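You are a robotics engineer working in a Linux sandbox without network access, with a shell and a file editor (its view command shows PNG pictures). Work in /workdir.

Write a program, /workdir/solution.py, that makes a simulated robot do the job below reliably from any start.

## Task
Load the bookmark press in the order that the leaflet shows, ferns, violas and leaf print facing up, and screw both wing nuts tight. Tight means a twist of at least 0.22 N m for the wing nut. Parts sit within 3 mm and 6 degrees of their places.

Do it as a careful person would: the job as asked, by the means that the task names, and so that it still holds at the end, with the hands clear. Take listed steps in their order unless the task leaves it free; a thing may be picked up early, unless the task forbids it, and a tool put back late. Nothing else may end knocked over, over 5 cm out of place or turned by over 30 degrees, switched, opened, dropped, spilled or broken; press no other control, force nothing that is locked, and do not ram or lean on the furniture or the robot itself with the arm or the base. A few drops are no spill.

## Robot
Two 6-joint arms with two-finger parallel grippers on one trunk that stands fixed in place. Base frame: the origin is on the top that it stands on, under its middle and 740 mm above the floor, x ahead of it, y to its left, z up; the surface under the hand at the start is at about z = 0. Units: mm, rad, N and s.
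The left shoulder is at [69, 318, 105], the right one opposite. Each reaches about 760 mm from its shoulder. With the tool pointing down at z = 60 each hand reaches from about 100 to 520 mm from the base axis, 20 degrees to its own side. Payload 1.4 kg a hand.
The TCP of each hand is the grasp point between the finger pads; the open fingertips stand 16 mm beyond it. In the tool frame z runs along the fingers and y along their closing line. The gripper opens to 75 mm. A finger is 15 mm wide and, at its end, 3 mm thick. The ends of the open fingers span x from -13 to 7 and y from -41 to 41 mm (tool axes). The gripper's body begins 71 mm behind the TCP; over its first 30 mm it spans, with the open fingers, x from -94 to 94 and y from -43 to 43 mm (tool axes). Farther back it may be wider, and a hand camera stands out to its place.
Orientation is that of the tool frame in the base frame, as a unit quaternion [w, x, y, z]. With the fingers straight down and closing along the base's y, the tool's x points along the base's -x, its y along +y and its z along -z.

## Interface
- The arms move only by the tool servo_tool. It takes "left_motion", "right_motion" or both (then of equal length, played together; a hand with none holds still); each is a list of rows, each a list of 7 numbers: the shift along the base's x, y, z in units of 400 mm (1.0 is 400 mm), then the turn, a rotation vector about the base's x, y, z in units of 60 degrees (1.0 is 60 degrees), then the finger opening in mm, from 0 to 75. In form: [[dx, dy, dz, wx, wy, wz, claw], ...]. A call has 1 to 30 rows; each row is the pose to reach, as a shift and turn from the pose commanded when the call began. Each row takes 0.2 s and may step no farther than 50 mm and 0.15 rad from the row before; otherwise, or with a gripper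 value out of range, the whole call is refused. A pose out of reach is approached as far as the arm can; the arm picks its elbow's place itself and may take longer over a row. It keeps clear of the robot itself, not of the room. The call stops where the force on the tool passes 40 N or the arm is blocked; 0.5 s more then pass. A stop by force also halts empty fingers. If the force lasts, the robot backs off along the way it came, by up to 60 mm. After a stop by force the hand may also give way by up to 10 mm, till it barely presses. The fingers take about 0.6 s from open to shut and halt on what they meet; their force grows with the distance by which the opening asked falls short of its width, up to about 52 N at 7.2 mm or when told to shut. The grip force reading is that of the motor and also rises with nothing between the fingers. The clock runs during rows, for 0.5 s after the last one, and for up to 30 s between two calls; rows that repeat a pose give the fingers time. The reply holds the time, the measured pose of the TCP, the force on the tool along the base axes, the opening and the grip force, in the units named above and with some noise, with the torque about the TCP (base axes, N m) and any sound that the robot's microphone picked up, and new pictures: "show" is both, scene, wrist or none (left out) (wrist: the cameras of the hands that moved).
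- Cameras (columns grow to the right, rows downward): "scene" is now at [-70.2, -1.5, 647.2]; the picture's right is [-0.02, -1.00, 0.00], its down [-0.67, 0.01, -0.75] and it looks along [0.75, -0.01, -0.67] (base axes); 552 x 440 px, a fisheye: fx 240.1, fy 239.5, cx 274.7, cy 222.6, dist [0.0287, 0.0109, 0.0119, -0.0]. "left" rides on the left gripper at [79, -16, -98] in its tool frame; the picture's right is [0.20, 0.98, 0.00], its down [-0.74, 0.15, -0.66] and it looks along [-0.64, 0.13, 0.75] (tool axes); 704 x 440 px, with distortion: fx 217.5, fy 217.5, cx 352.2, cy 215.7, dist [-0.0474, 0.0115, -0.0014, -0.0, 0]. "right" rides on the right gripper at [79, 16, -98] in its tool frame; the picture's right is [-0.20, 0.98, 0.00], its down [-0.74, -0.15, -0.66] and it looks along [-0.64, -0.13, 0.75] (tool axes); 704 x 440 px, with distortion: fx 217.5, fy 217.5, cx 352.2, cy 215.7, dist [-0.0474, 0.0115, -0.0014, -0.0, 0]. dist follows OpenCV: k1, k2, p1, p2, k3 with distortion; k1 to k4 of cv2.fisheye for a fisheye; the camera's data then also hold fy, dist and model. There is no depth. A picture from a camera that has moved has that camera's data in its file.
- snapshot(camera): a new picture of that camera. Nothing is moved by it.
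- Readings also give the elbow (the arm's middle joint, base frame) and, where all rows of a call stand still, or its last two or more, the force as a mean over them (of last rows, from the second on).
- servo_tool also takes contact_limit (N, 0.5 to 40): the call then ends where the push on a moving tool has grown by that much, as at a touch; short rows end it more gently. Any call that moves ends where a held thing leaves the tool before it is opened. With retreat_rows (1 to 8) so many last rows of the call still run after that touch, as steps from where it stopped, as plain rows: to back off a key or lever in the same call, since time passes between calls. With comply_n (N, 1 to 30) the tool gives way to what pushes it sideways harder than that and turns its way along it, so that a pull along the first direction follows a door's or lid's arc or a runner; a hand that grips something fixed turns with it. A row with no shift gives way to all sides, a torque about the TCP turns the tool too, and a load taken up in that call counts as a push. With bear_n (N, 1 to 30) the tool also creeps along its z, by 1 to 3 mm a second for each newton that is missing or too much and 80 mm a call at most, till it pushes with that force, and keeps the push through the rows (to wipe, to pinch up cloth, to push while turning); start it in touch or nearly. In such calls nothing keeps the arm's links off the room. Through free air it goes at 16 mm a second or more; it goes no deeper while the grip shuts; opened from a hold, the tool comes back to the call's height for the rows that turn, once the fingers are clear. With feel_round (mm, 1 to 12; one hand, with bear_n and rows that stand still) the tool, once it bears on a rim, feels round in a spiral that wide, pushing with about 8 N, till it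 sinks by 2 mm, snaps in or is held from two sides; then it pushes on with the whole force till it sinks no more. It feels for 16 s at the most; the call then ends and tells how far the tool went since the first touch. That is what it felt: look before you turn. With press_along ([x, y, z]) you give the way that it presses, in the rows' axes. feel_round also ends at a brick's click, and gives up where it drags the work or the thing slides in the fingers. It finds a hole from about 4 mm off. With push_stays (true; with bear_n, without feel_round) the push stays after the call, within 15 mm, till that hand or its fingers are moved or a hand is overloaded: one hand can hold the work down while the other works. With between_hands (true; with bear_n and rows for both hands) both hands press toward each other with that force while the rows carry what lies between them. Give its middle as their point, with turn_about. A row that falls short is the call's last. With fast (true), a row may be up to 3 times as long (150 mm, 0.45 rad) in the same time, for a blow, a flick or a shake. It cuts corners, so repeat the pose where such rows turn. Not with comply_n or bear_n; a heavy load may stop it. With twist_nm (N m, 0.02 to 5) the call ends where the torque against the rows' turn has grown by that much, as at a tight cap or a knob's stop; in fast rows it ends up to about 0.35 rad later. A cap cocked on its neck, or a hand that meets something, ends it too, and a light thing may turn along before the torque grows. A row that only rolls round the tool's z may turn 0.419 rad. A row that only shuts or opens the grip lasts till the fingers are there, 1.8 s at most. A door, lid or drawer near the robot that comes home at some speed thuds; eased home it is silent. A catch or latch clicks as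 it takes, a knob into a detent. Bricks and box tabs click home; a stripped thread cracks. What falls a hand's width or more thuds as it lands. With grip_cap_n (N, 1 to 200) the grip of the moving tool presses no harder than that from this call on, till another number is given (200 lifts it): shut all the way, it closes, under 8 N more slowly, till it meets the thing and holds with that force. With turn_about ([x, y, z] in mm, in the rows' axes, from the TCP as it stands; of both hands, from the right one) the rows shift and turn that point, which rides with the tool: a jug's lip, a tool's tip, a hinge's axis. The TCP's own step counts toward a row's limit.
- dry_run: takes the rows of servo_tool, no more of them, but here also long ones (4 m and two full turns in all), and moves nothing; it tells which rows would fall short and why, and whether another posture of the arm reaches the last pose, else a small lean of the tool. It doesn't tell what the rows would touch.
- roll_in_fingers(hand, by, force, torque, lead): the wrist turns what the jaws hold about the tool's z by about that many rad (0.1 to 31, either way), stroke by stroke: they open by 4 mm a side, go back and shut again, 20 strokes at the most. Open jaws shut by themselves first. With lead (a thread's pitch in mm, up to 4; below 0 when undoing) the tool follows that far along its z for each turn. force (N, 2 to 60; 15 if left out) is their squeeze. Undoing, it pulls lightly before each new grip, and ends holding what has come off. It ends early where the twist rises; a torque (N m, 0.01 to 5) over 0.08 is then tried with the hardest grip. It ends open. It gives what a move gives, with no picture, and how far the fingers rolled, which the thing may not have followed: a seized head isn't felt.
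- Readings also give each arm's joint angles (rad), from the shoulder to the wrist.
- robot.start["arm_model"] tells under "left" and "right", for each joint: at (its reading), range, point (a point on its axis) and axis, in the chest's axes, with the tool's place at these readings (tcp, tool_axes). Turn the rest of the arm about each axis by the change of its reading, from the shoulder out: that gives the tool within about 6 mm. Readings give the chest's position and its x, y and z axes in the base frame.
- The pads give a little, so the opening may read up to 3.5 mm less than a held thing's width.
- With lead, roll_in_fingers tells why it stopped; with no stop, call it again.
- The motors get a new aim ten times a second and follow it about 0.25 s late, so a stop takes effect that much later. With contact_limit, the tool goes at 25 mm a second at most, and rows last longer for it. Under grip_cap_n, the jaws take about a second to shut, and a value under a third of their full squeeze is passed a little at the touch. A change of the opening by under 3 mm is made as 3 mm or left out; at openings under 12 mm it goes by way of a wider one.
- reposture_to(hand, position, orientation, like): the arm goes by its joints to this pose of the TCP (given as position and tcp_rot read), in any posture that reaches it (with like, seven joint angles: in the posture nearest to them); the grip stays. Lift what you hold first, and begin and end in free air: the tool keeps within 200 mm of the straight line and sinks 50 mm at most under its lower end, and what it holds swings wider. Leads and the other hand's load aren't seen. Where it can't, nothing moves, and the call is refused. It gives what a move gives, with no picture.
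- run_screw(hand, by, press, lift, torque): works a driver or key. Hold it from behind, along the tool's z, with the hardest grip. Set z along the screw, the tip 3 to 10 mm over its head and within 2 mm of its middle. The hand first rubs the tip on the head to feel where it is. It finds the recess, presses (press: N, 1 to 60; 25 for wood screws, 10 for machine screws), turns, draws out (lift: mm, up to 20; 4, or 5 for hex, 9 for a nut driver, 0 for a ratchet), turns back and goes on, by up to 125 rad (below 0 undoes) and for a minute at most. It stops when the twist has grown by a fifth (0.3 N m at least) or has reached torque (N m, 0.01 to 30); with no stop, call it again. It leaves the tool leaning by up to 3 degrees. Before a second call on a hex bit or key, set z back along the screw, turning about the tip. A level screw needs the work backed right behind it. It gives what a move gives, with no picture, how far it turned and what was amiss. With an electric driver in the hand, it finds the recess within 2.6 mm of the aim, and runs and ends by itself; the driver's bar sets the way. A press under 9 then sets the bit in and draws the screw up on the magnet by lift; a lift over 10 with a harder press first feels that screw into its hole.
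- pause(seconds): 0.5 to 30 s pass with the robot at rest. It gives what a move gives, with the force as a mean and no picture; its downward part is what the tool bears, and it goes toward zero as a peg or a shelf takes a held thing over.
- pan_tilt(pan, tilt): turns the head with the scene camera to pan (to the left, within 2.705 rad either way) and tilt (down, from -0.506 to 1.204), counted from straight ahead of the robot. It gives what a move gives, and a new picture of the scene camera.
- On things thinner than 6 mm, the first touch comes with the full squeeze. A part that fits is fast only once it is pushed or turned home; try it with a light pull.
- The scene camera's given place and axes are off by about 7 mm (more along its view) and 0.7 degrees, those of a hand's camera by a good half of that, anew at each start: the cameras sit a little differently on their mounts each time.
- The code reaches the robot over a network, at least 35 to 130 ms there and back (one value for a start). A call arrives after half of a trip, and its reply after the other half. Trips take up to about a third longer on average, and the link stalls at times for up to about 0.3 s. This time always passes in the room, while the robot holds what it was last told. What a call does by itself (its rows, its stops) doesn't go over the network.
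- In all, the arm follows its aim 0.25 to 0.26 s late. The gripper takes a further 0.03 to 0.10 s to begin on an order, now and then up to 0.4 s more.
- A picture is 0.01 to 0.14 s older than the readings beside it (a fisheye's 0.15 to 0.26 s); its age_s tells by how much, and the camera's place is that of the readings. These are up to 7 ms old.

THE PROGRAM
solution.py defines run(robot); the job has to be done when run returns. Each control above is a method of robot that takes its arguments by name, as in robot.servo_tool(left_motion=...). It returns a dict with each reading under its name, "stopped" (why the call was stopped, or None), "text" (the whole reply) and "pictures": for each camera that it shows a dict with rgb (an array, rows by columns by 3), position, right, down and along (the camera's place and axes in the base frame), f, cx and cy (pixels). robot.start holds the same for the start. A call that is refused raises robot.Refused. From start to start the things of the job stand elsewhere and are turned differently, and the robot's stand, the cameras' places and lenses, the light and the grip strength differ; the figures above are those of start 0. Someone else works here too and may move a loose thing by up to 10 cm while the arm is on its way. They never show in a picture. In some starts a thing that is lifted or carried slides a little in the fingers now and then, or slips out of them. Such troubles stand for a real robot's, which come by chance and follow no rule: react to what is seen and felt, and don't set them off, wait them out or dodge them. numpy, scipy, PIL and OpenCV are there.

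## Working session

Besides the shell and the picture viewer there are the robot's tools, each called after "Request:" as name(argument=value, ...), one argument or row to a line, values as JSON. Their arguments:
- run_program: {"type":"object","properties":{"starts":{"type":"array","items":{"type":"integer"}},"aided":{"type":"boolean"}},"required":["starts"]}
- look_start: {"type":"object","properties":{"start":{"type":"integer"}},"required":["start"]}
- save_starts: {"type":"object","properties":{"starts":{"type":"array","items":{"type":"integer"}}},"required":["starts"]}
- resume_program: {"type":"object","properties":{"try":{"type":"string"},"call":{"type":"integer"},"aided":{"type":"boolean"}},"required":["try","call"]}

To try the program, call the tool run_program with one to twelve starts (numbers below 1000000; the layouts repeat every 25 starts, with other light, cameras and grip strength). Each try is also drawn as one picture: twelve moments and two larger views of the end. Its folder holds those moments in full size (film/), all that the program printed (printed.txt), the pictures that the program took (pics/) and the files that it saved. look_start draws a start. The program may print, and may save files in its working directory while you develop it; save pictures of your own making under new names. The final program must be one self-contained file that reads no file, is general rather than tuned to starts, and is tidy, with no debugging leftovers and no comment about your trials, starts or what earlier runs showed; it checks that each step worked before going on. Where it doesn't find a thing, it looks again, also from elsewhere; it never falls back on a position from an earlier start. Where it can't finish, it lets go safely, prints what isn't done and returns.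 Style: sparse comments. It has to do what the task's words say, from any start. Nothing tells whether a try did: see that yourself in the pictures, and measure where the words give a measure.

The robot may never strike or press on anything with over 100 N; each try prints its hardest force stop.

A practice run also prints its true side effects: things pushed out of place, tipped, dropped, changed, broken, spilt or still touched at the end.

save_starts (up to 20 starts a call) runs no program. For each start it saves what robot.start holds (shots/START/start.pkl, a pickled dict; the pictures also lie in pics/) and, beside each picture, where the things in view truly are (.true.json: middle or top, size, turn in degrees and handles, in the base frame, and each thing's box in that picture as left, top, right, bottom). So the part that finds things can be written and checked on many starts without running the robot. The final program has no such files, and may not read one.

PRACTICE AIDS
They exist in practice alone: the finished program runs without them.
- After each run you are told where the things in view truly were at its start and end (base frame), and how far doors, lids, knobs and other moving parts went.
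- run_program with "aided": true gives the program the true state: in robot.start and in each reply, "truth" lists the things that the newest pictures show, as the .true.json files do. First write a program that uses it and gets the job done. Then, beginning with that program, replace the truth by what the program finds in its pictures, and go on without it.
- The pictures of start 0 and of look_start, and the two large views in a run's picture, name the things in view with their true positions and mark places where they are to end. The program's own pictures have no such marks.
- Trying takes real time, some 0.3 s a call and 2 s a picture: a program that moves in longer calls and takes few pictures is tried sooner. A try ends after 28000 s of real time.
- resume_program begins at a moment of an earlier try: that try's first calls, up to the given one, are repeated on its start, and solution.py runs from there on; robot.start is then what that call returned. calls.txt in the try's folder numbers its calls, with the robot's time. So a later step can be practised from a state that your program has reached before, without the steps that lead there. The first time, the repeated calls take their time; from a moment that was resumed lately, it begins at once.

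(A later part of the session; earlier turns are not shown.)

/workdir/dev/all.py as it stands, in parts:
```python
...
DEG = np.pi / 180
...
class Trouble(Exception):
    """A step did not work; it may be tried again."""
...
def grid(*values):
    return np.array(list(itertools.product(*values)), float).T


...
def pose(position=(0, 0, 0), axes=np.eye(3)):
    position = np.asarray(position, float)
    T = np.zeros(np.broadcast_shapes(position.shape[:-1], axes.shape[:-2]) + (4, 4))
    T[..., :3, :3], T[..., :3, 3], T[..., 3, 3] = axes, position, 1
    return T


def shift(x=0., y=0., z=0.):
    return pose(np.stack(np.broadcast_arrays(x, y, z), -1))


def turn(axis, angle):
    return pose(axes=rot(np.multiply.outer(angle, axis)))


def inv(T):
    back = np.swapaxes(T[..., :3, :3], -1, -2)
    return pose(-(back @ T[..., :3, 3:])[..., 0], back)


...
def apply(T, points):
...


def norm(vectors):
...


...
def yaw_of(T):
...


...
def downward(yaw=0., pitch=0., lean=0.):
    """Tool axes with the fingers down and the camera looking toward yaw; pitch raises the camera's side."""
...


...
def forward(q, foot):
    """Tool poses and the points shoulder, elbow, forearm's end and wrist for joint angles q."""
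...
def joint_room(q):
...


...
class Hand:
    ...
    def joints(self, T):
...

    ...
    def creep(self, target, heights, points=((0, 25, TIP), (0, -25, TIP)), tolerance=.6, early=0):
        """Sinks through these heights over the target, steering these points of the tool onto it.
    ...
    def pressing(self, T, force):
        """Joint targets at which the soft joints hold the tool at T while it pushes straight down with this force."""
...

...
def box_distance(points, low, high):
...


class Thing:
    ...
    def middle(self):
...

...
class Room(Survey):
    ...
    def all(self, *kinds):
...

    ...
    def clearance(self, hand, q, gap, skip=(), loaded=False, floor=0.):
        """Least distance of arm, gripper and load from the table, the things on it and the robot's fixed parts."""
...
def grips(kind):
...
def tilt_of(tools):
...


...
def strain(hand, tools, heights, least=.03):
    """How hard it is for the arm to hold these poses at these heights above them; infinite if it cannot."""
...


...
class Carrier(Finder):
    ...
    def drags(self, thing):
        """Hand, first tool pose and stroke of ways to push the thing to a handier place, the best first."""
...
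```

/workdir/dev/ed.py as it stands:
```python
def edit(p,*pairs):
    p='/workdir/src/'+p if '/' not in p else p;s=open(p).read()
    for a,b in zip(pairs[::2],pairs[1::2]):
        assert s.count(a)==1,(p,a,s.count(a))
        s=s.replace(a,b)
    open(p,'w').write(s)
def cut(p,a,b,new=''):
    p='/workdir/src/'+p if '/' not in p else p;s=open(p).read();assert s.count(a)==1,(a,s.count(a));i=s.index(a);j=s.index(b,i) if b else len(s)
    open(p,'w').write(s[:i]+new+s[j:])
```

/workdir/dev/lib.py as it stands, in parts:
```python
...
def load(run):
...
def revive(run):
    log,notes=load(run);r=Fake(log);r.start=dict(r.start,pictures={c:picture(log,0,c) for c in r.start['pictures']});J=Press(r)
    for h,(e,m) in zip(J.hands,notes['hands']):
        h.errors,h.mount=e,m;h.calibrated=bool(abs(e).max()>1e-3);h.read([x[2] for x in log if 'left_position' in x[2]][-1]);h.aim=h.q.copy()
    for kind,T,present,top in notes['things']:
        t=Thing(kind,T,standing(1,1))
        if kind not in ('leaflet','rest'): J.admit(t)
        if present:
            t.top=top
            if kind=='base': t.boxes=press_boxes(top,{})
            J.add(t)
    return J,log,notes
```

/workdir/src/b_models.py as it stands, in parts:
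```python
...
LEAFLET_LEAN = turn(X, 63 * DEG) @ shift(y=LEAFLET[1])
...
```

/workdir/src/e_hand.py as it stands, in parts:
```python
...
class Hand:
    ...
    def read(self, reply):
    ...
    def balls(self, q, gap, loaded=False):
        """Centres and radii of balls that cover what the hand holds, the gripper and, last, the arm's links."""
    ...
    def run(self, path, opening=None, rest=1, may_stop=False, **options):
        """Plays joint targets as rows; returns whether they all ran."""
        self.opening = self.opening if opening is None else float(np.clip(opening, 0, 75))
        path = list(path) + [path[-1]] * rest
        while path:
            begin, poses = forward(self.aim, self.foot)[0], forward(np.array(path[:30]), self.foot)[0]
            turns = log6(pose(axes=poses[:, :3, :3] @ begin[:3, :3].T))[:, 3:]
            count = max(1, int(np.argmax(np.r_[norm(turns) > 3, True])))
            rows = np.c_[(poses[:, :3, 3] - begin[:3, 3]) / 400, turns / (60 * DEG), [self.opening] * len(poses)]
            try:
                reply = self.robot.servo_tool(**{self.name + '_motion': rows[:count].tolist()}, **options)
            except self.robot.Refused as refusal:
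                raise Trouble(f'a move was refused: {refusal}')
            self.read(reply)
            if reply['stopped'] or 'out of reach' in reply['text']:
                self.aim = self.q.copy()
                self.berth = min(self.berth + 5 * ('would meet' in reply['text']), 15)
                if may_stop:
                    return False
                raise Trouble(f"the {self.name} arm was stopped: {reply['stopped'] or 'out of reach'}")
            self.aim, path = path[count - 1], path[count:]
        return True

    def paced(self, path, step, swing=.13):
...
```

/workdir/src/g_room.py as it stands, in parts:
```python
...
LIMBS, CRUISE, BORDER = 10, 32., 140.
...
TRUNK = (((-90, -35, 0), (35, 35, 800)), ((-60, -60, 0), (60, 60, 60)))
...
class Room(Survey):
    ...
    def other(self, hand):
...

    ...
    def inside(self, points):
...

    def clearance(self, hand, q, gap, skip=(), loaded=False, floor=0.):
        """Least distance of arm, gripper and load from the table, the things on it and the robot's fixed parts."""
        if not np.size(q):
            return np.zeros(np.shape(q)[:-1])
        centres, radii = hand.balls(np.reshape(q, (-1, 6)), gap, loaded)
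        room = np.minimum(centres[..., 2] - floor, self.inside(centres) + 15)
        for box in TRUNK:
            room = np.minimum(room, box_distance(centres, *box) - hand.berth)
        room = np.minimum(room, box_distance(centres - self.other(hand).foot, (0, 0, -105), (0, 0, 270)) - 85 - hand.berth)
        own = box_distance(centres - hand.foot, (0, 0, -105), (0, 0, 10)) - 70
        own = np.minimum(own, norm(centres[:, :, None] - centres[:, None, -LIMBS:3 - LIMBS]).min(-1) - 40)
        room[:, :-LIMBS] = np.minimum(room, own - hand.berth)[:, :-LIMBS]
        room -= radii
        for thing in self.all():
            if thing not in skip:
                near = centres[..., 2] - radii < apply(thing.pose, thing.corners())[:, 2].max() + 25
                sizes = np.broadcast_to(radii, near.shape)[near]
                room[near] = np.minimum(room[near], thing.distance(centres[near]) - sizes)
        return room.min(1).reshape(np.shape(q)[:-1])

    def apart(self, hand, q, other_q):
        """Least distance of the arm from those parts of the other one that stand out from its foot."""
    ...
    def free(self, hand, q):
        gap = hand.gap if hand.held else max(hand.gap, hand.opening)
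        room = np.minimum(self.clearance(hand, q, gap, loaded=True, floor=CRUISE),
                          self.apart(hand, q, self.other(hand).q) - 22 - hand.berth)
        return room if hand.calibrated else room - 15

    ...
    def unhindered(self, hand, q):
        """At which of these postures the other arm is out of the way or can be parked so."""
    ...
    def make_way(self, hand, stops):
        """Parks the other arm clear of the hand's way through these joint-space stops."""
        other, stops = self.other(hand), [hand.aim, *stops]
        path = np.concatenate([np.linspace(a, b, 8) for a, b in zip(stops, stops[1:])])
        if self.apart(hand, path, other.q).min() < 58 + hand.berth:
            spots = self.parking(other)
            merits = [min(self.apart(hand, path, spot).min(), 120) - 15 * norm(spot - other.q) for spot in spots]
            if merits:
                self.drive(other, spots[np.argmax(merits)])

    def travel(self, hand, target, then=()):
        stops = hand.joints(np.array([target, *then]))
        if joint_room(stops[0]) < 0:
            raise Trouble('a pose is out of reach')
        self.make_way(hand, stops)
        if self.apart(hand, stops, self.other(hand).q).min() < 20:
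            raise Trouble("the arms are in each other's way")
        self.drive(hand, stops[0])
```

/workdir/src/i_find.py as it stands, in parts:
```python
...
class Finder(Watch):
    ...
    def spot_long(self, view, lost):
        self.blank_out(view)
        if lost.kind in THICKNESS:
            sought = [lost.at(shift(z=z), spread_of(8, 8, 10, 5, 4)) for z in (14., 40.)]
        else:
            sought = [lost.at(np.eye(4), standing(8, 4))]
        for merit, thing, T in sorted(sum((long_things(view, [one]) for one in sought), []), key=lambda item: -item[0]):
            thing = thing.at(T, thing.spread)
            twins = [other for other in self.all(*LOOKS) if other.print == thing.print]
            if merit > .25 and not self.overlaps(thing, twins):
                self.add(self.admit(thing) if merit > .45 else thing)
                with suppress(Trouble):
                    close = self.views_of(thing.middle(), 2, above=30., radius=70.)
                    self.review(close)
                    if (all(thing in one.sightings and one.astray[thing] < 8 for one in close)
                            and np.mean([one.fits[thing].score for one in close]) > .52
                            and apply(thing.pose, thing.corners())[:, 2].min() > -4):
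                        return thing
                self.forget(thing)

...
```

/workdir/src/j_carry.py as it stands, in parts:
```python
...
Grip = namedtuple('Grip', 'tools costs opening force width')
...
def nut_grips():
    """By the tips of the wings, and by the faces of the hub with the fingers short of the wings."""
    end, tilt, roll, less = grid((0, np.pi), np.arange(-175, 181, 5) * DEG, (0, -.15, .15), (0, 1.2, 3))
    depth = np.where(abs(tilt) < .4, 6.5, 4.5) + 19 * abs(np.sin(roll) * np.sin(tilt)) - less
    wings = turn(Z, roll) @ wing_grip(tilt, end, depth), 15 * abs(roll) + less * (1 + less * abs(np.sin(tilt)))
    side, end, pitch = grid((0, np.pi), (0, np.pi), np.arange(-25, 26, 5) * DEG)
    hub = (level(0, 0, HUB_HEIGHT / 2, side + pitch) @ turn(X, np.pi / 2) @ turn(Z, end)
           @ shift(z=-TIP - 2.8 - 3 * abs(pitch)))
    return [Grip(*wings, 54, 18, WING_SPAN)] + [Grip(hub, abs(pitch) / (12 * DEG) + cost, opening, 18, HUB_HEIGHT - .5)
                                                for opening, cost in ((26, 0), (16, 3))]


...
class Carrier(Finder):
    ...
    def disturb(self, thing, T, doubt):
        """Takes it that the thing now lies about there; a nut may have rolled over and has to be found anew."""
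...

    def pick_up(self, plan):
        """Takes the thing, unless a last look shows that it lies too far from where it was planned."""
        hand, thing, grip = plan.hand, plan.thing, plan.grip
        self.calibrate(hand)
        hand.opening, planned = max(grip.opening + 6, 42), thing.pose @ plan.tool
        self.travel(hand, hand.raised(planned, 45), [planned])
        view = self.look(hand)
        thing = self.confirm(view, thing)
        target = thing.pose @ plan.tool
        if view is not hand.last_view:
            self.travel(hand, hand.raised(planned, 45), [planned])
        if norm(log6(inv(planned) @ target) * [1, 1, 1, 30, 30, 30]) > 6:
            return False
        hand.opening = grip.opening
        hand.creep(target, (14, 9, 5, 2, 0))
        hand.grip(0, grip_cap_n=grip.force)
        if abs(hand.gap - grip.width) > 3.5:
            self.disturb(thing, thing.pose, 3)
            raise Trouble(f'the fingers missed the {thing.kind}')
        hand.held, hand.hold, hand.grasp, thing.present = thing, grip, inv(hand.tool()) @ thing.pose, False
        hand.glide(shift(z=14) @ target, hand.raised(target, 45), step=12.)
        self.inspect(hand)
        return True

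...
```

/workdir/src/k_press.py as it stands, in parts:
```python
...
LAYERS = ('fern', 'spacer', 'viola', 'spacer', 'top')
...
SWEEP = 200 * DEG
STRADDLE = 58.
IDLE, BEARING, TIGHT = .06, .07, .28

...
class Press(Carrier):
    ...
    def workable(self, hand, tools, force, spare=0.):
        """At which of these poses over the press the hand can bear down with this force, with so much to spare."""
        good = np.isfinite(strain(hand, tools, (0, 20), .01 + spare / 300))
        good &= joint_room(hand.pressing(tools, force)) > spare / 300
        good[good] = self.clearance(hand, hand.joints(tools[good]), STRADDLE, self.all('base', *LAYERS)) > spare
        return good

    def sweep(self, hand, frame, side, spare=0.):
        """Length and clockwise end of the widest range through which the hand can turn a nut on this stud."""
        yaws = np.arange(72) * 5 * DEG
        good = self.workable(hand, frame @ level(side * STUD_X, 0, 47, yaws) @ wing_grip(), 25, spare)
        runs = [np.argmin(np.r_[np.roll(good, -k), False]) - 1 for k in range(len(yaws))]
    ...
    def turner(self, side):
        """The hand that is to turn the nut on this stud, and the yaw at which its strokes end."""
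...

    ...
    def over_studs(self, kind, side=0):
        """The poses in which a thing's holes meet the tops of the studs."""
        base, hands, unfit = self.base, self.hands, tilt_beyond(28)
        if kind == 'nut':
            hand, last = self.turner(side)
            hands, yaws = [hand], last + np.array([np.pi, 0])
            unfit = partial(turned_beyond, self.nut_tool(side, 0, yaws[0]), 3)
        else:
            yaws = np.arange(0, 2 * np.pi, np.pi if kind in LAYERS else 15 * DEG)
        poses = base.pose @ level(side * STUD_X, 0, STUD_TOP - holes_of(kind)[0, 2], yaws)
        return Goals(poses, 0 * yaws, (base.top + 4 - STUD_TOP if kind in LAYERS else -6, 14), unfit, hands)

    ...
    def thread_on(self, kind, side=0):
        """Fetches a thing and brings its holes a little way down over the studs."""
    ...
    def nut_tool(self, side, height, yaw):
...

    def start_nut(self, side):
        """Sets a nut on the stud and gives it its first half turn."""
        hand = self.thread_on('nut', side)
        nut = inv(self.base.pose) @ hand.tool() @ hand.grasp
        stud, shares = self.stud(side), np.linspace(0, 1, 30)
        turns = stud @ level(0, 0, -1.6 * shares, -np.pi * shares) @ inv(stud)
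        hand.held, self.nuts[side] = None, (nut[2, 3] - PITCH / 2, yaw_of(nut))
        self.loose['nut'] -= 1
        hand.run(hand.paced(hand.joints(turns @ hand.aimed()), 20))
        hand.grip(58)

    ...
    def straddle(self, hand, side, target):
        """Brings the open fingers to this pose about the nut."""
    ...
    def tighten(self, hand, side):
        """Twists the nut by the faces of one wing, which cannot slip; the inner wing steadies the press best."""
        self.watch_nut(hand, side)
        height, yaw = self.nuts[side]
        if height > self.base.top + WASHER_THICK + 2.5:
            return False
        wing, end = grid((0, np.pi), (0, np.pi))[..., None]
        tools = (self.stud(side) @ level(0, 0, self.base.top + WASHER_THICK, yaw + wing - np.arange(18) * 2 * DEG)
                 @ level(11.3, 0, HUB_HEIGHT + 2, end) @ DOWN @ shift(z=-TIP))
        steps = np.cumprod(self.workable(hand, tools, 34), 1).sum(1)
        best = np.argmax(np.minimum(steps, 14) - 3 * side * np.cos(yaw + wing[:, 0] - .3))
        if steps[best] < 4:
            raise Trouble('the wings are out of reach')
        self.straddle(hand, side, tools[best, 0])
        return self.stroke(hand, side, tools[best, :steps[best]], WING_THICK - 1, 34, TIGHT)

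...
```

```bash
cd /workdir/dev; cat > q1.py <<'E'
from lib import *
log,notes=load('039_start21')
for i in range(703,712):
    n,a,r=log[i];print(i,n,{k:(len(v) if isinstance(v,list) else v) for k,v in a.items()},r.get('stopped'),r.get('left_position'),r.get('text','')[:330].replace('\n',' | ') if 'reach' in r.get('text','') else '')
E
python3 q1.py
cat > q2.py <<'E'
from lib import *
J,log,notes=revive('039_start24')
for t in J.all(): print(t.kind,t.middle(),yaw_of(t.pose)/DEG,t.pose[2,2])
print([h.foot for h in J.hands],[h.calibrated for h in J.hands])
nut=[t for t in J.all('nut') if t.middle()[0]>450][0]
for hand,grip in itertools.product(J.hands,grips('nut')):
    tools=nut.pose@grip.tools;ok=tilt_of(tools)<52*DEG;c=strain(hand,tools,(0,14));ok2=ok&np.isfinite(c)
    q=hand.joints(tools[ok2])
    print(hand.name,grip.width,ok.sum(),ok2.sum(),J.clearance(hand,q,grip.opening,[nut],floor=-2.2).max() if ok2.any() else '',J.clearance(hand,q,grip.opening,[nut]+J.all('leaflet'),floor=-2.2).max() if ok2.any() else '')
print(J.drags(nut))
E
python3 q2.py
```

```text
703 servo_tool {'left_motion': 3} None [104.6, 149.2, 78.1] 
704 servo_tool {'left_motion': 25, 'twist_nm': 0.15} None [103.9, 151.7, 75.4] 
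705 servo_tool {'left_motion': 3, 'twist_nm': 0.15} None [103.8, 151.8, 75.1] time: 1103.4 | left_position: [103.8, 151.8, 75.1] | left_tcp_rot: [0.012, 0.998, 0.052, -0.027] | left_ft_force: [0.1, -0.6, 13.3] | left_wrist_torque: [0.21, 0.07, 0.04] | left_finger_gap: 38.3 | left_grasp_force: 56.3 | left_joint angles: [1.511, -0.492, 0.0, 2.384, 1.227, 1.517, -1.527] | left_elbow: [54.1, 404.9, 338.0] | left hand out of re
706 servo_tool {'left_motion': 4} None [103.8, 151.8, 75.1] time: 1104.2 | left_position: [103.8, 151.8, 75.1] | left_tcp_rot: [0.012, 0.998, 0.052, -0.027] | left_ft_force: [1.0, -0.3, 12.6] | left_wrist_torque: [0.19, 0.05, 0.02] | left_finger_gap: 38.3 | left_grasp_force: 56.0 | left_joint angles: [1.511, -0.492, 0.0, 2.384, 1.227, 1.517, -1.527] | left_elbow: [54.1, 404.9, 338.0] | left hand out of re
707 servo_tool {'left_motion': 2} None [99.1, 162.1, 64.4] 
708 servo_tool {'left_motion': 8} None [96.9, 167.7, 108.4] 
709 servo_tool {'left_motion': 13} None [53.1, 151.9, 134.4] 
710 snapshot {'camera': 'left'} None None 
711 servo_tool {'left_motion': 8} None [215.1, 151.2, 113.1] 
leaflet [602.35 -56.16  99.51] -142.54967799151962 0.5003665763700906
board [406.35 164.42   9.7 ] 45.24139478832348 0.9999849848830284
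rest [285.91  48.01   5.92] 128.12160554747993 1.0
rest [226.12   1.09   5.92] 128.12160554747993 1.0
rest [519.55 321.53   5.92] 111.06211513788209 1.0
rest [594.28 350.16   5.92] 111.05657093535281 0.9999999999999999
rest [669.12 379.13   5.92] 110.89218535131647 1.0
base [330.71 236.53  26.49] 41.49415613721756 0.9998191602628775
nut [485.63  55.16   8.69] 141.42136416135926 0.9998434767068061
[array([ 59.9, 299.8, 105. ]), array([  59.9, -300.2,  105. ])] [True, True]
left 38.6 378 196 -10.51015123622409 11.638268785949418
left 9.5 0 0  
left 9.5 0 0  
right 38.6 378 54 -11.167585400548717 11.290016484069472
right 9.5 0 0  
right 9.5 0 0  
[]
```

```bash
cd /workdir; sed -n 1,75p src/f_survey.py; grep -n "leaflet" src/b_models.py; cd dev; cat > q1.py <<'E'
from lib import *
log,notes=load('039_start21')
for i in (705,706): print(log[i][2]['text'].split('left_elbow')[1][:400])
J,log,notes=revive('039_start24')
nut=[t for t in J.all('nut') if t.middle()[0]>450][0];L=J.all('leaflet')[0]
print(apply(inv(L.pose@inv(LEAFLET_LEAN)),nut.middle()),L.boxes,(L.pose@inv(LEAFLET_LEAN))[:3,3])
E
python3 q1.py; ls ../runs/039_start24 ../runs/039_start24/film
```

```text
# ---------------------------------------------------------------- the map and the arms' errors

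VIEW_NOISE = np.diag(np.r_[[.35] * 3, [.1 * DEG] * 3] ** 2)
SHAPE_NOISE = np.diag(np.r_[.15, .15, .4, .5 * DEG, .15 * DEG, .08 * DEG] ** 2)


def box_distance(points, low, high):
    beyond = np.maximum(np.subtract(low, points), points - high)
    return norm(np.maximum(beyond, 0)) + np.minimum(beyond.max(-1), 0)


class Thing:
    """A thing as long as it lies still; once it has moved, a new one takes over."""

    def __init__(self, kind, T, spread):
        self.kind, self.print = kind, kind if kind in LOOKS else None
        self.model, self.boxes = SHAPES[kind]
        self.top = {'base': BASE_TOP, 'board': BOARD_TOP}.get(kind, 0.)
        self.expect(T, spread)

    def expect(self, T, spread):
        self.pose, self.prior, self.spread, self.present = T, T, spread, True
        self.stiffness = np.linalg.inv(covariance(spread))
        return self

    def at(self, T, spread):
        return copy.copy(self).expect(T, spread)

    def face(self):
        return self.pose @ shift(z=self.top)

    def middle(self):
        return apply(self.pose, self.corners().mean(0))

    def distance(self, points):
        return np.min([box_distance(apply(inv(self.pose), points), *box) for box in self.boxes], 0)

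    def corners(self):
        return np.vstack([box_corners(*box) for box in self.boxes])

    def balls(self):
        """Balls (x, y, z, radius) that cover the thing."""
        balls = []
        for low, high in np.array(self.boxes, float):
            radius = (high - low).min() / 2
            lines = [np.linspace(a + radius, b - radius, int(np.ceil((b - a - 2 * radius) / 24)) + 1)
                     for a, b in zip(low, high)]
            balls += [(*centre, radius) for centre in itertools.product(*lines)]
        return np.array(balls)


class Survey:
    """Estimates the arms' errors and the things' poses together from all wrist pictures."""

    def __init__(self, hands):
        self.hands, self.things, self.views = hands, [], []
        self.solve()

    def columns(self, item):
        size = len(ERROR_SPREAD)
        if isinstance(item, Hand):
            return np.arange(size) + size * self.hands.index(item)
        return np.arange(6) + size * len(self.hands) + 6 * self.things.index(item)

    def add(self, thing):
        self.things.append(thing)
        self.covariance = block_diag(self.covariance, np.linalg.inv(thing.stiffness))
        return thing

    def renew(self, thing, T, spread):
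        thing.present = False
        return self.add(thing.at(T, spread))

    def latest(self, thing):
        """The thing, or the one that has just taken over from it."""
122:def leaflet_edges(eye):
161:    leaflet=(leaflet_edges, [((-218, -155, -150), (218, 156, 8))]),
: [54.1, 404.9, 338.0]
left hand out of reach, approached as far as the arm can: row 2 (row 2: the arm would meet the robot's body; short by 2.0 mm and 0.122 rad)
right_position: [245.6, -347.6, 148.4]
right_tcp_rot: [-0.017, 0.119, 0.993, -0.012]
right_ft_force: [-0.1, 0.0, -0.1]
right_wrist_torque: [0.01, -0.02, 0.02]
right_finger_gap: 55.7
right_grasp_force: 0.1
right_joint angles: [-0.23, -0.1
: [54.1, 404.9, 338.0]
left hand out of reach, approached as far as the arm can: row 1 (row 1: the arm would meet the robot's body; short by 20.0 mm and 0.105 rad)
right_position: [245.6, -347.6, 148.4]
right_tcp_rot: [-0.017, 0.119, 0.993, -0.012]
right_ft_force: [-0.2, 0.2, 0.7]
right_wrist_torque: [-0.01, 0.01, 0.0]
right_finger_gap: 55.7
right_grasp_force: 0.0
right_joint angles: [-0.23, -0.10
[ 23.19 -23.4    0.94] [((-218, -155, -150), (218, 156, 8))] [518.18  50.73   6.06]
../runs/039_start24:
calls.txt
film
film.png
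log0.part
log1.part
log2.part
log3.part
pics
printed.txt
solution.py
trace.txt

../runs/039_start24/film:
00_0s.png
01_31s.png
02_63s.png
03_126s.png
04_208s.png
05_335s.png
06_518s.png
07_652s.png
08_803s.png
09_991s.png
10_1115s.png
11_1187s.png
```

```bash
cd /workdir; cat > dev/e15.py <<'E'
exec(open('/workdir/dev/ed.py').read())
edit('e_hand.py',
"""            if reply['stopped'] or 'out of reach' in reply['text']:
                self.aim = self.q.copy()
                self.berth = min(self.berth + 5 * ('would meet' in reply['text']), 15)
                if may_stop:
                    return False
                raise Trouble(f"the {self.name} arm was stopped: {reply['stopped'] or 'out of reach'}")
            self.aim, path = path[count - 1], path[count:]
        return True
""",
"""            if 'out of reach' in reply['text']:
                self.berth = min(self.berth + 5 * ('would meet' in reply['text']), 15)
                self.settle()
                raise Trouble(f'the {self.name} arm fell short')
            if reply['stopped']:
                self.aim = self.q.copy()
                if may_stop:
                    return False
                raise Trouble(f"the {self.name} arm was stopped: {reply['stopped']}")
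            self.aim, path = path[count - 1], path[count:]
        return True

    def settle(self):
        \"\"\"Makes the pose that the arm has got to the commanded one, from which all rows count.\"\"\"
        position, orientation, like = (self.reply[self.name + key] for key in ('_position', '_tcp_rot', '_joint angles'))
        self.aim = self.q.copy()
        with suppress(self.robot.Refused):
            self.read(self.robot.reposture_to(hand=self.name, position=position, orientation=orientation, like=like))
""")
edit('g_room.py',
"""    def clearance(self, hand, q, gap, skip=(), loaded=False, floor=0.):
""",
"""    def off_body(self, hand, centres):
        \"\"\"Distances of the arm's balls from the trunk and the other arm's foot, of the gripper's also from its own arm.\"\"\"
        room = box_distance(centres - self.other(hand).foot, (0, 0, -105), (0, 0, 270)) - 85
        for box in TRUNK:
            room = np.minimum(room, box_distance(centres, *box))
        own = box_distance(centres - hand.foot, (0, 0, -105), (0, 0, 10)) - 70
        own = np.minimum(own, norm(centres[:, :, None] - centres[:, None, -LIMBS:3 - LIMBS]).min(-1) - 40)
        room[:, :-LIMBS] = np.minimum(room, own)[:, :-LIMBS]
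        return room - hand.berth

    def clearance(self, hand, q, gap, skip=(), loaded=False, floor=0.):
""",
"""        room = np.minimum(centres[..., 2] - floor, self.inside(centres) + 15)
        for box in TRUNK:
            room = np.minimum(room, box_distance(centres, *box) - hand.berth)
        room = np.minimum(room, box_distance(centres - self.other(hand).foot, (0, 0, -105), (0, 0, 270)) - 85 - hand.berth)
        own = box_distance(centres - hand.foot, (0, 0, -105), (0, 0, 10)) - 70
        own = np.minimum(own, norm(centres[:, :, None] - centres[:, None, -LIMBS:3 - LIMBS]).min(-1) - 40)
        room[:, :-LIMBS] = np.minimum(room, own - hand.berth)[:, :-LIMBS]
        room -= radii
""",
"""        room = np.min([centres[..., 2] - floor, self.inside(centres) + 15, self.off_body(hand, centres)], 0) - radii
""")
E
python3 dev/e15.py; cd dev; cat > q1.py <<'E'
from lib import *
J,log,notes=revive('039_start21')
print([ (t[0],t[1][:3,3],yaw_of(t[1])/DEG) for t in notes['things'] if t[0]=='base'][:1])
h=J.hands[0];o=J.hands[1];o.read(log[705][2])
ms=[m for m in notes['moves'] if m[0]=='left' and m[5] is False]
for m in ms[:1]:
    path=m[3]
    c,r=h.balls(path,38.)
    for k in range(len(path)):
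        cc=c[k:k+1];d=J.off_body(h,cc)[0]-r;b=np.argmin(d)
        print(k,forward(path[k],h.foot)[0][:3,3],'%.1f'%d.min(),b,len(r),cc[0,b],r[b],[round(float((box_distance(cc,*box)-r).min()),1) for box in TRUNK],J.apart(h,path[k],o.q))
E
python3 q1.py | tail -16; grep -n "moved press" ../runs/039_start21/trace.txt
```

```text
11 [105.7  148.06  66.17] 5.7 71 82 [ 86.77 220.5  163.13] 21.0 [48.1, 52.1] 351.35798983749885
12 [104.58 148.21  66.1 ] 6.5 71 82 [ 95.01 222.86 163.18] 21.0 [42.0, 50.5] 351.7089402536917
13 [103.44 148.56  66.  ] 8.7 71 82 [103.44 224.28 163.16] 21.0 [36.9, 50.6] 352.75839409048
14 [102.31 149.11  65.87] 12.3 71 82 [111.94 224.77 163.08] 21.0 [35.2, 52.3] 353.9480193405386
15 [101.19 149.85  65.71] 17.1 71 82 [120.41 224.31 162.92] 21.0 [36.5, 55.1] 355.42825850874493
16 [100.12 150.78  65.52] 22.8 71 82 [128.73 222.92 162.7 ] 21.0 [40.9, 57.2] 357.50067777545473
17 [ 99.11 151.9   65.3 ] 29.2 71 82 [136.79 220.62 162.4 ] 21.0 [41.2, 56.1] 360.12806762867683
18 [ 98.17 153.18  65.05] 36.1 71 82 [144.48 217.45 162.02] 21.0 [42.6, 53.7] 363.26395588863096
19 [ 97.32 154.63  64.77] 37.3 11 82 [ 66.83 182.94 137.28] 12.0 [38.4, 51.6] 366.8538899907125
20 [ 96.57 156.23  64.46] 32.3 11 82 [ 70.35 188.28 137.3 ] 12.0 [37.1, 50.9] 370.83685420245536
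21 [ 95.93 157.95  64.11] 28.0 11 82 [ 74.42 193.21 137.28] 12.0 [39.1, 51.9] 375.1467520471008
22 [ 95.4  159.78  63.73] 24.3 11 82 [ 78.96 197.68 137.2 ] 12.0 [44.0, 54.6] 379.7138939998706
23 [ 94.99 161.69  63.33] 21.6 11 82 [ 83.92 201.63 137.07] 12.0 [51.3, 58.7] 384.4664450025167
24 [ 94.7  163.67  62.9 ] 19.7 11 82 [ 89.22 205.01 136.88] 12.0 [54.5, 64.0] 389.3318031871523
25 [ 94.51 165.69  62.45] 18.9 11 82 [ 94.79 207.78 136.62] 12.0 [59.1, 70.0] 394.23789805564024
26 [ 94.42 167.72  61.98] 10.6 9 82 [ 49.65 211.24 139.45] 12.0 [65.4, 76.3] 399.11441078540497
27:#92 moved press [40.7 40.8 0.0 -0.0 -0.0 -12.3]
```

```bash
cd /workdir; cat > dev/e15.py <<'E'
exec(open('/workdir/dev/ed.py').read())
edit('g_room.py',
"self.apart(hand, q, self.other(hand).q) - 22 - hand.berth)","self.apart(hand, q, self.other(hand).q) - 28 - hand.berth)",
"if self.apart(hand, path, other.q).min() < 58 + hand.berth:","if self.apart(hand, path, other.q).min() < 65 + hand.berth:",
"self.other(hand).q).min() < 20:","self.other(hand).q).min() < 32:")
edit('k_press.py',
"""        good &= joint_room(hand.pressing(tools, force)) > spare / 300
        good[good] = self.clearance(hand, hand.joints(tools[good]), STRADDLE, self.all('base', *LAYERS)) > spare
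        return good
""",
"""        good &= joint_room(hand.pressing(tools, force)) > spare / 300
        good[good] = self.clearance(hand, hand.joints(tools[good]), STRADDLE, self.all('base', *LAYERS)) > spare
        if good.any():
            q = hand.pressing(tools[good], force)
            centres, radii = hand.balls(q, WING_SPAN)
            good[good] = self.unhindered(hand, q) & ((self.off_body(hand, centres) - radii).min(1) > spare + 6)
        return good
""",
"""        hand = self.thread_on('nut', side)
        nut = inv""",
"""        hand = self.thread_on('nut', side)
        self.clear_sweep(side)
        nut = inv""",
"""    def start_nut(self, side):
""",
"""    def clear_sweep(self, side):
        hand, last = self.turner(side)
        self.make_way(hand, hand.pressing(self.nut_tool(side, 47, last + np.linspace(SWEEP, 0, 6)), 15))
        return hand, last

    def start_nut(self, side):
""",
"""        hand, last = self.turner(side)
        for _ in range(6):
""",
"""        hand, last = self.clear_sweep(side)
        for _ in range(6):
""",
"""        self.straddle(hand, side, tools[best, 0])
""",
"""        self.make_way(hand, hand.pressing(tools[best, :steps[best]:3], 34))
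        self.straddle(hand, side, tools[best, 0])
""",
"IDLE, BEARING, TIGHT = .06, .07, .28","IDLE, BEARING, TIGHT = .06, .07, .29")
edit('i_find.py',
"""            thing = thing.at(T, thing.spread)
            twins""",
"""            flipped = lost.kind == 'base' and T[:3, 0] @ lost.pose[:3, 0] < 0
            thing = thing.at(T @ turn(Z, np.pi * flipped), thing.spread)
            twins""")
edit('j_carry.py',
'''    """By the tips of the wings, and by the faces of the hub with the fingers short of the wings."""
''','''    """By the tips of the wings, by the faces of the hub with the fingers short of the wings, and across the hub."""
''',
"""           @ shift(z=-TIP - 2.8 - 3 * abs(pitch)))
    return [Grip(*wings, 54, 18, WING_SPAN)] + [Grip(hub, abs(pitch) / (12 * DEG) + cost, opening, 18, HUB_HEIGHT - .5)
                                                for opening, cost in ((26, 0), (16, 3))]
""",
"""           @ shift(z=-TIP - 4 - 3 * abs(pitch)))
    faces = [Grip(hub, abs(pitch) / (12 * DEG) + cost, opening, 18, HUB_HEIGHT - .5) for opening, cost in ((26, 0), (16, 3))]
    end, pitch = grid((0, np.pi), np.arange(-40, 41, 5) * DEG)
    across = shift(z=1 + 4 * abs(pitch)) @ downward(end, pitch) @ shift(z=-TIP), 8 + abs(pitch) / (12 * DEG)
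    return [Grip(*wings, 54, 18, WING_SPAN), *faces, Grip(*across, 30, 18, 2 * HUB_RADIUS - .5)]
""",
"""        hand.creep(target, (14, 9, 5, 2, 0))
        hand.grip(0, grip_cap_n=grip.force)
        if abs(hand.gap - grip.width) > 3.5:
            self.disturb(thing, thing.pose, 3)
            raise Trouble(f'the fingers missed the {thing.kind}')
""",
"""        try:
            if hand.creep(target, (14, 9, 5, 2, 0)) > 4:
                raise Trouble(f'the fingers do not get around the {thing.kind}')
            hand.grip(0, grip_cap_n=grip.force)
            if abs(hand.gap - grip.width) > 3.5:
                raise Trouble(f'the fingers missed the {thing.kind}')
        except Trouble:
            self.disturb(thing, thing.pose, 3)
            raise
""")
E
python3 dev/e15.py; grep -h "creep" runs/03[89]*/trace.txt | awk '{print $3}' | sort -n | tail -12 | tr '\n' ' '; cd dev; python3 q2.py | tail -9; (time python3 p1.py 0 1 2 3 4 5 6 7 8 9 10 11 12 > /tmp/p1a.txt) 2>&1 | grep real & python3 p1.py 13 14 15 16 17 18 19 20 21 22 23 24 > /tmp/p1b.txt; wait; cat /tmp/p1a.txt /tmp/p1b.txt | sed -E 's/ (fe|sp|vi|to|wa):[lr][0-9]+//g'
```

```text
1.28 1.28 1.29 1.30 1.32 1.33 1.54 1.82 2.69 9.26 10.05 14.66 left 38.6 378 196 -10.51015123622409 11.638268785949418
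left 9.5 0 0  
left 9.5 0 0  
left 16.1 34 7 2.456323839065406 2.910364063191996
right 38.6 378 54 -11.167585400548717 11.290016484069472
right 9.5 0 0  
right 9.5 0 0  
right 16.1 34 0  
[]
real	2m54.340s
0 nu:l6W30/50/10>l3 nu:l9H0/61/29>l3 6s
1 nu:r6W25/38/27>l4 nu:r7W45/24/21>l3 13s
2 base r8 36mm 2deg nu:r6W45/26/19>r3 nu:r6W35/47/8>r3 26s
3 base l7 63mm -26deg nu:l6W10/50/30>l3 nu:l9H0/60/30>l4 21s
4 nu:r7W10/47/33>r4 nu:r8H5/59/31>l4 11s
5 base l5 41mm -17deg nu:l6W20/52/18>l3 nu:l8H10/60/30>l3 22s
6(x-72 z-7 p23 l11) nu:l7W25/37/28>l3 nu:l9H5/57/33>l3 9s
7 base l4 23mm -4deg(x-28 z-6 p23 l0) nu:l7H0/59/31>l3 nu:l8H0/59/31>l3 13s
8 nu:r6W15/51/24>r3 nu:r7W10/52/28>r3 10s
9 base l6 42mm -0deg nu:l6W20/46/24>l3 nu:l7H0/59/31>l3 25s
10(x14 z-9 p0 l9) nu:r8H10/64/27>r3 8s
11(x-72 z-6 p23 l0) nu:l6H0/61/29>l3 nu:l7H0/59/31>l3 4s
12(x-28 z-7 p0 l12) nu:l7H0/61/29>l2 nu:l7H0/60/30>l4 7s
13(x0 z-8 p23 l5) nu:l7H0/57/33>l3 nu:l7H0/60/30>l3 9s
14 base r6 11mm -8deg nu:r7W10/49/31>r3 nu:r7W10/49/31>r3 16s
15 nu:l7H0/58/32>l3 nu:l8H0/61/29>l4 8s
16(x-20 z-7 p18 l8) nu:l6W40/38/12>l3 nu:l7H0/59/31>l3 9s
17 base l4 13mm -2deg(x-72 z-6 p23 l0) nu:l6W45/34/11>l3 nu:l8H5/59/31>l3 11s
18(x-48 z-6 p23 l0) sp:drag75/36>l9(x-72 z-7 p18 l3) nu:l6W35/42/13>l3 nu:l9H15/63/28>l3 8s
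19 base l7 68mm 21deg nu:l6W40/32/18>l3 nu:l6W25/37/28>l3 18s
20 nu:l6W40/38/12>l3 nu:l8H0/59/31>l3 9s
21 base l8 44mm -51deg nu:r6W45/35/10>l4 nu:l6W35/38/17>l3 29s
22 base r8 27mm 59deg nu:r9H0/57/33>r4 nu:l7H0/58/32>l3 23s
23 sp:drag75/30>l6 nu:l7H0/60/30>l3 10s
24 sp:drag75/36>l7 nu:l6W30/39/21>l3 nu:l8H0/63/27>l3 12s
```

```bash
cd /workdir; sed -i 's/shift(z=1 + 4 \* abs(pitch)) @ downward/shift(z=1.8 + 4 * abs(pitch)) @ downward/' src/j_carry.py; (cd dev; python3 q2.py | grep 16.1); grep -n -E " 110[2-4]\.[0-9]" runs/039_start21/calls.txt | cut -c1-150; head -3 runs/039_start21/calls.txt | cut -c1-200; cd dev; cat > q1.py <<'E'
from lib import *
for run in sorted(glob.glob('../runs/03[89]_*')):
    log,notes=load(run.split('/')[-1])
    for i,(n,a,r) in enumerate(log):
        if r.get('stopped'): print(run[-11:],i,r['stopped'][:110],[k for k in a])
E
python3 q1.py
```

```text
left 16.1 34 7 3.2561985692278705 3.7102388564683393
right 16.1 34 0  
719:719 1102.5 s servo_tool
720:720 1103.4 s servo_tool
721:721 1104.2 s servo_tool
1 1.2 s pan_tilt
2 1.3 s snapshot
3 10.7 s servo_tool
038_start10 172 stopped in row 6 (right hand): the held thing left the tool; the commanded pose is now the measured one ['right_motion']
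039_start18 74 stopped in row 11 (right hand): the arm was blocked; the commanded pose is now the measured one ['right_motion']
039_start18 75 stopped in row 7 (right hand): the arm was blocked (forearm on something outside); the commanded pose is now t ['right_motion']
039_start18 224 stopped in row 5 (left hand): the held thing left the tool; the commanded pose is now the measured one ['left_motion']
039_start21 623 stopped in row 2 (left hand): the held thing left the tool; the commanded pose is now the measured one ['left_motion', 'grip_cap_n']
039_start22 163 stopped in row 7 (left hand): the held thing left the tool; the commanded pose is now the measured one ['left_motion']
039_start22 546 stopped in row 10 (left hand): the held thing left the tool; the commanded pose is now the measured one ['left_motion']
039_start22 615 stopped in row 7 (left hand): the held thing left the tool; the commanded pose is now the measured one ['left_motion']
```

```bash
cd /workdir; sed -n 1,14p runs/039_start18/trace.txt | cut -c1-220; cat runs/039_start18/printed.txt | cut -c1-200 | head -20; cd dev; cat > q1.py <<'E'
from lib import *
J,log,notes=revive('039_start18')
for i in range(70,80):
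    n,a,r=log[i];print(i,n,[k for k in a],r.get('stopped'),r.get('right_position'),r.get('right_elbow'),r.get('right_ft_force'),r.get('right_joint angles'),r.get('left_position'))
print([(t['name'],t['centre'],t.get('size')) for t in log[0][2]['truth'] if 'plant' in t['name'] or 'leaflet' in t['name']])
E
python3 q1.py
```

```text
#21 explored 5  bo12 to10 sp10 vi12 ba10 fe11 sp101
#40 tour left True [-0.4 1.0 0.5 -0.4 1.8 0.1] [4.2 -3.4 0.6]
#40   see board True 0.67/1.00/1.2  
#40   see top True 0.71/1.00/1.1  
#40   see spacer True 0.72/0.92/0.9  
#40   see viola True 0.92/0.76/1.0  
#40   see base True 0.71/0.96/0.8  
#40   see fern True 0.84/0.73/1.6  
#42   see spacer False 0.11/0.80/-1.0  
#42 search spacer
#66 TROUBLE the right arm has no clear way route/drive/travel/tour/calibrate
#70 tour right True [-0.4 0.4 0.2 1.0 0.8 -0.6] [2.0 -1.5 -1.3]
#74 TROUBLE the right arm was stopped: stopped in row 11 (right hand): the arm was blocked; the commanded pose is now the measured one run/_logged_run/drive/travel/view_of
#75 TROUBLE the right arm was stopped: stopped in row 7 (right hand): the arm was blocked (forearm on something outside); the commanded pose is now the measured one run/_logged_run/drive/travel/view_of
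#42 search spacer
#185 drag spacer True
#224 TROUBLE the left arm was stopped: stopped in row 5 (left hand): the held thing left the tool; the commanded pose is now the measured one run/_logged_run/glide/pick_up/fetch
#225 search top
#340 search nut
#655 stroke True 18 gap 2.50 F 29.40 12 24 30 31 30 36 35 40 40 45 55
#655 MORE idle 0.07 6/-0/-0 18/-0/-0 24/1/-0 24/3/-0 23/5/-0 29/6/-0 28/8/-0 33/10/-0 33/11/-0 38/13/-0 48/14/-0
#681 search nut
#711 search nut
#960 stroke True 18 gap 2.20 F 29.90 7 19 20 20 26 27 27 35 31 36 42 42 42 50 48 58
#960 MORE idle 0.07 0/-0/-0 12/1/-0 13/3/-0 14/4/-0 19/6/-0 20/8/-0 20/9/-0 28/11/-0 25/12/1 29/13/1 35/15/1 36/16/1 35/18/1 43/19/1 41/21/1 51/23/1
The press is loaded and both wing nuts are tight.
cpu 203 MB 649
70 snapshot ['camera'] None None None None None None
71 servo_tool ['right_motion'] None [236.2, -103.4, 116.8] [54.2, -312.1, 366.9] [0.5, 3.0, 1.8] [1.082, -0.127, 0.0, 2.005, 1.101, 1.716, -1.11] [287.0, 369.6, 199.9]
72 servo_tool ['right_motion'] None [344.3, -333.4, 118.8] [83.9, -303.0, 369.1] [-0.1, 0.4, -0.7] [-0.129, 0.016, 0.0, 1.819, 1.11, 1.677, 0.499] [287.1, 369.6, 199.9]
73 snapshot ['camera'] None None None None None None
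74 servo_tool ['right_motion'] stopped in row 11 (right hand): the arm was blocked; the commanded pose is now the measured one [369.0, -321.9, 122.0] [103.1, -312.1, 368.0] [0.7, -0.4, -0.7] [-0.265, 0.094, 0.0, 1.759, 1.213, 1.466, 1.326] [287.2, 369.4, 199.9]
75 servo_tool ['right_motion'] stopped in row 7 (right hand): the arm was blocked (forearm on something outside); the commanded pose is now the measured one [360.3, -278.4, 161.2] [115.3, -316.0, 365.9] [-1.3, 1.2, 0.9] [-0.274, 0.141, 0.0, 1.648, 1.468, 1.192, 1.531] [287.3, 369.2, 199.9]
76 servo_tool ['right_motion'] None [384.4, -337.8, 142.7] [98.1, -311.0, 368.0] [-0.6, 1.9, -0.7] [-0.278, 0.073, 0.0, 1.698, 1.243, 1.517, 1.58] [287.2, 369.2, 199.9]
77 snapshot ['camera'] None None None None None None
78 servo_tool ['right_motion'] None [322.1, -271.9, 127.9] [91.9, -296.1, 369.0] [0.1, 0.1, 0.0] [0.122, 0.049, 0.0, 1.747, 1.393, 1.845, 1.335] [287.2, 369.2, 199.9]
79 snapshot ['camera'] None None None None None None
[('leaflet', [581.0, -26.0, 133.0], [420.0, 193.0, 265.0])]
```

View /workdir/runs/039_start18/film.png

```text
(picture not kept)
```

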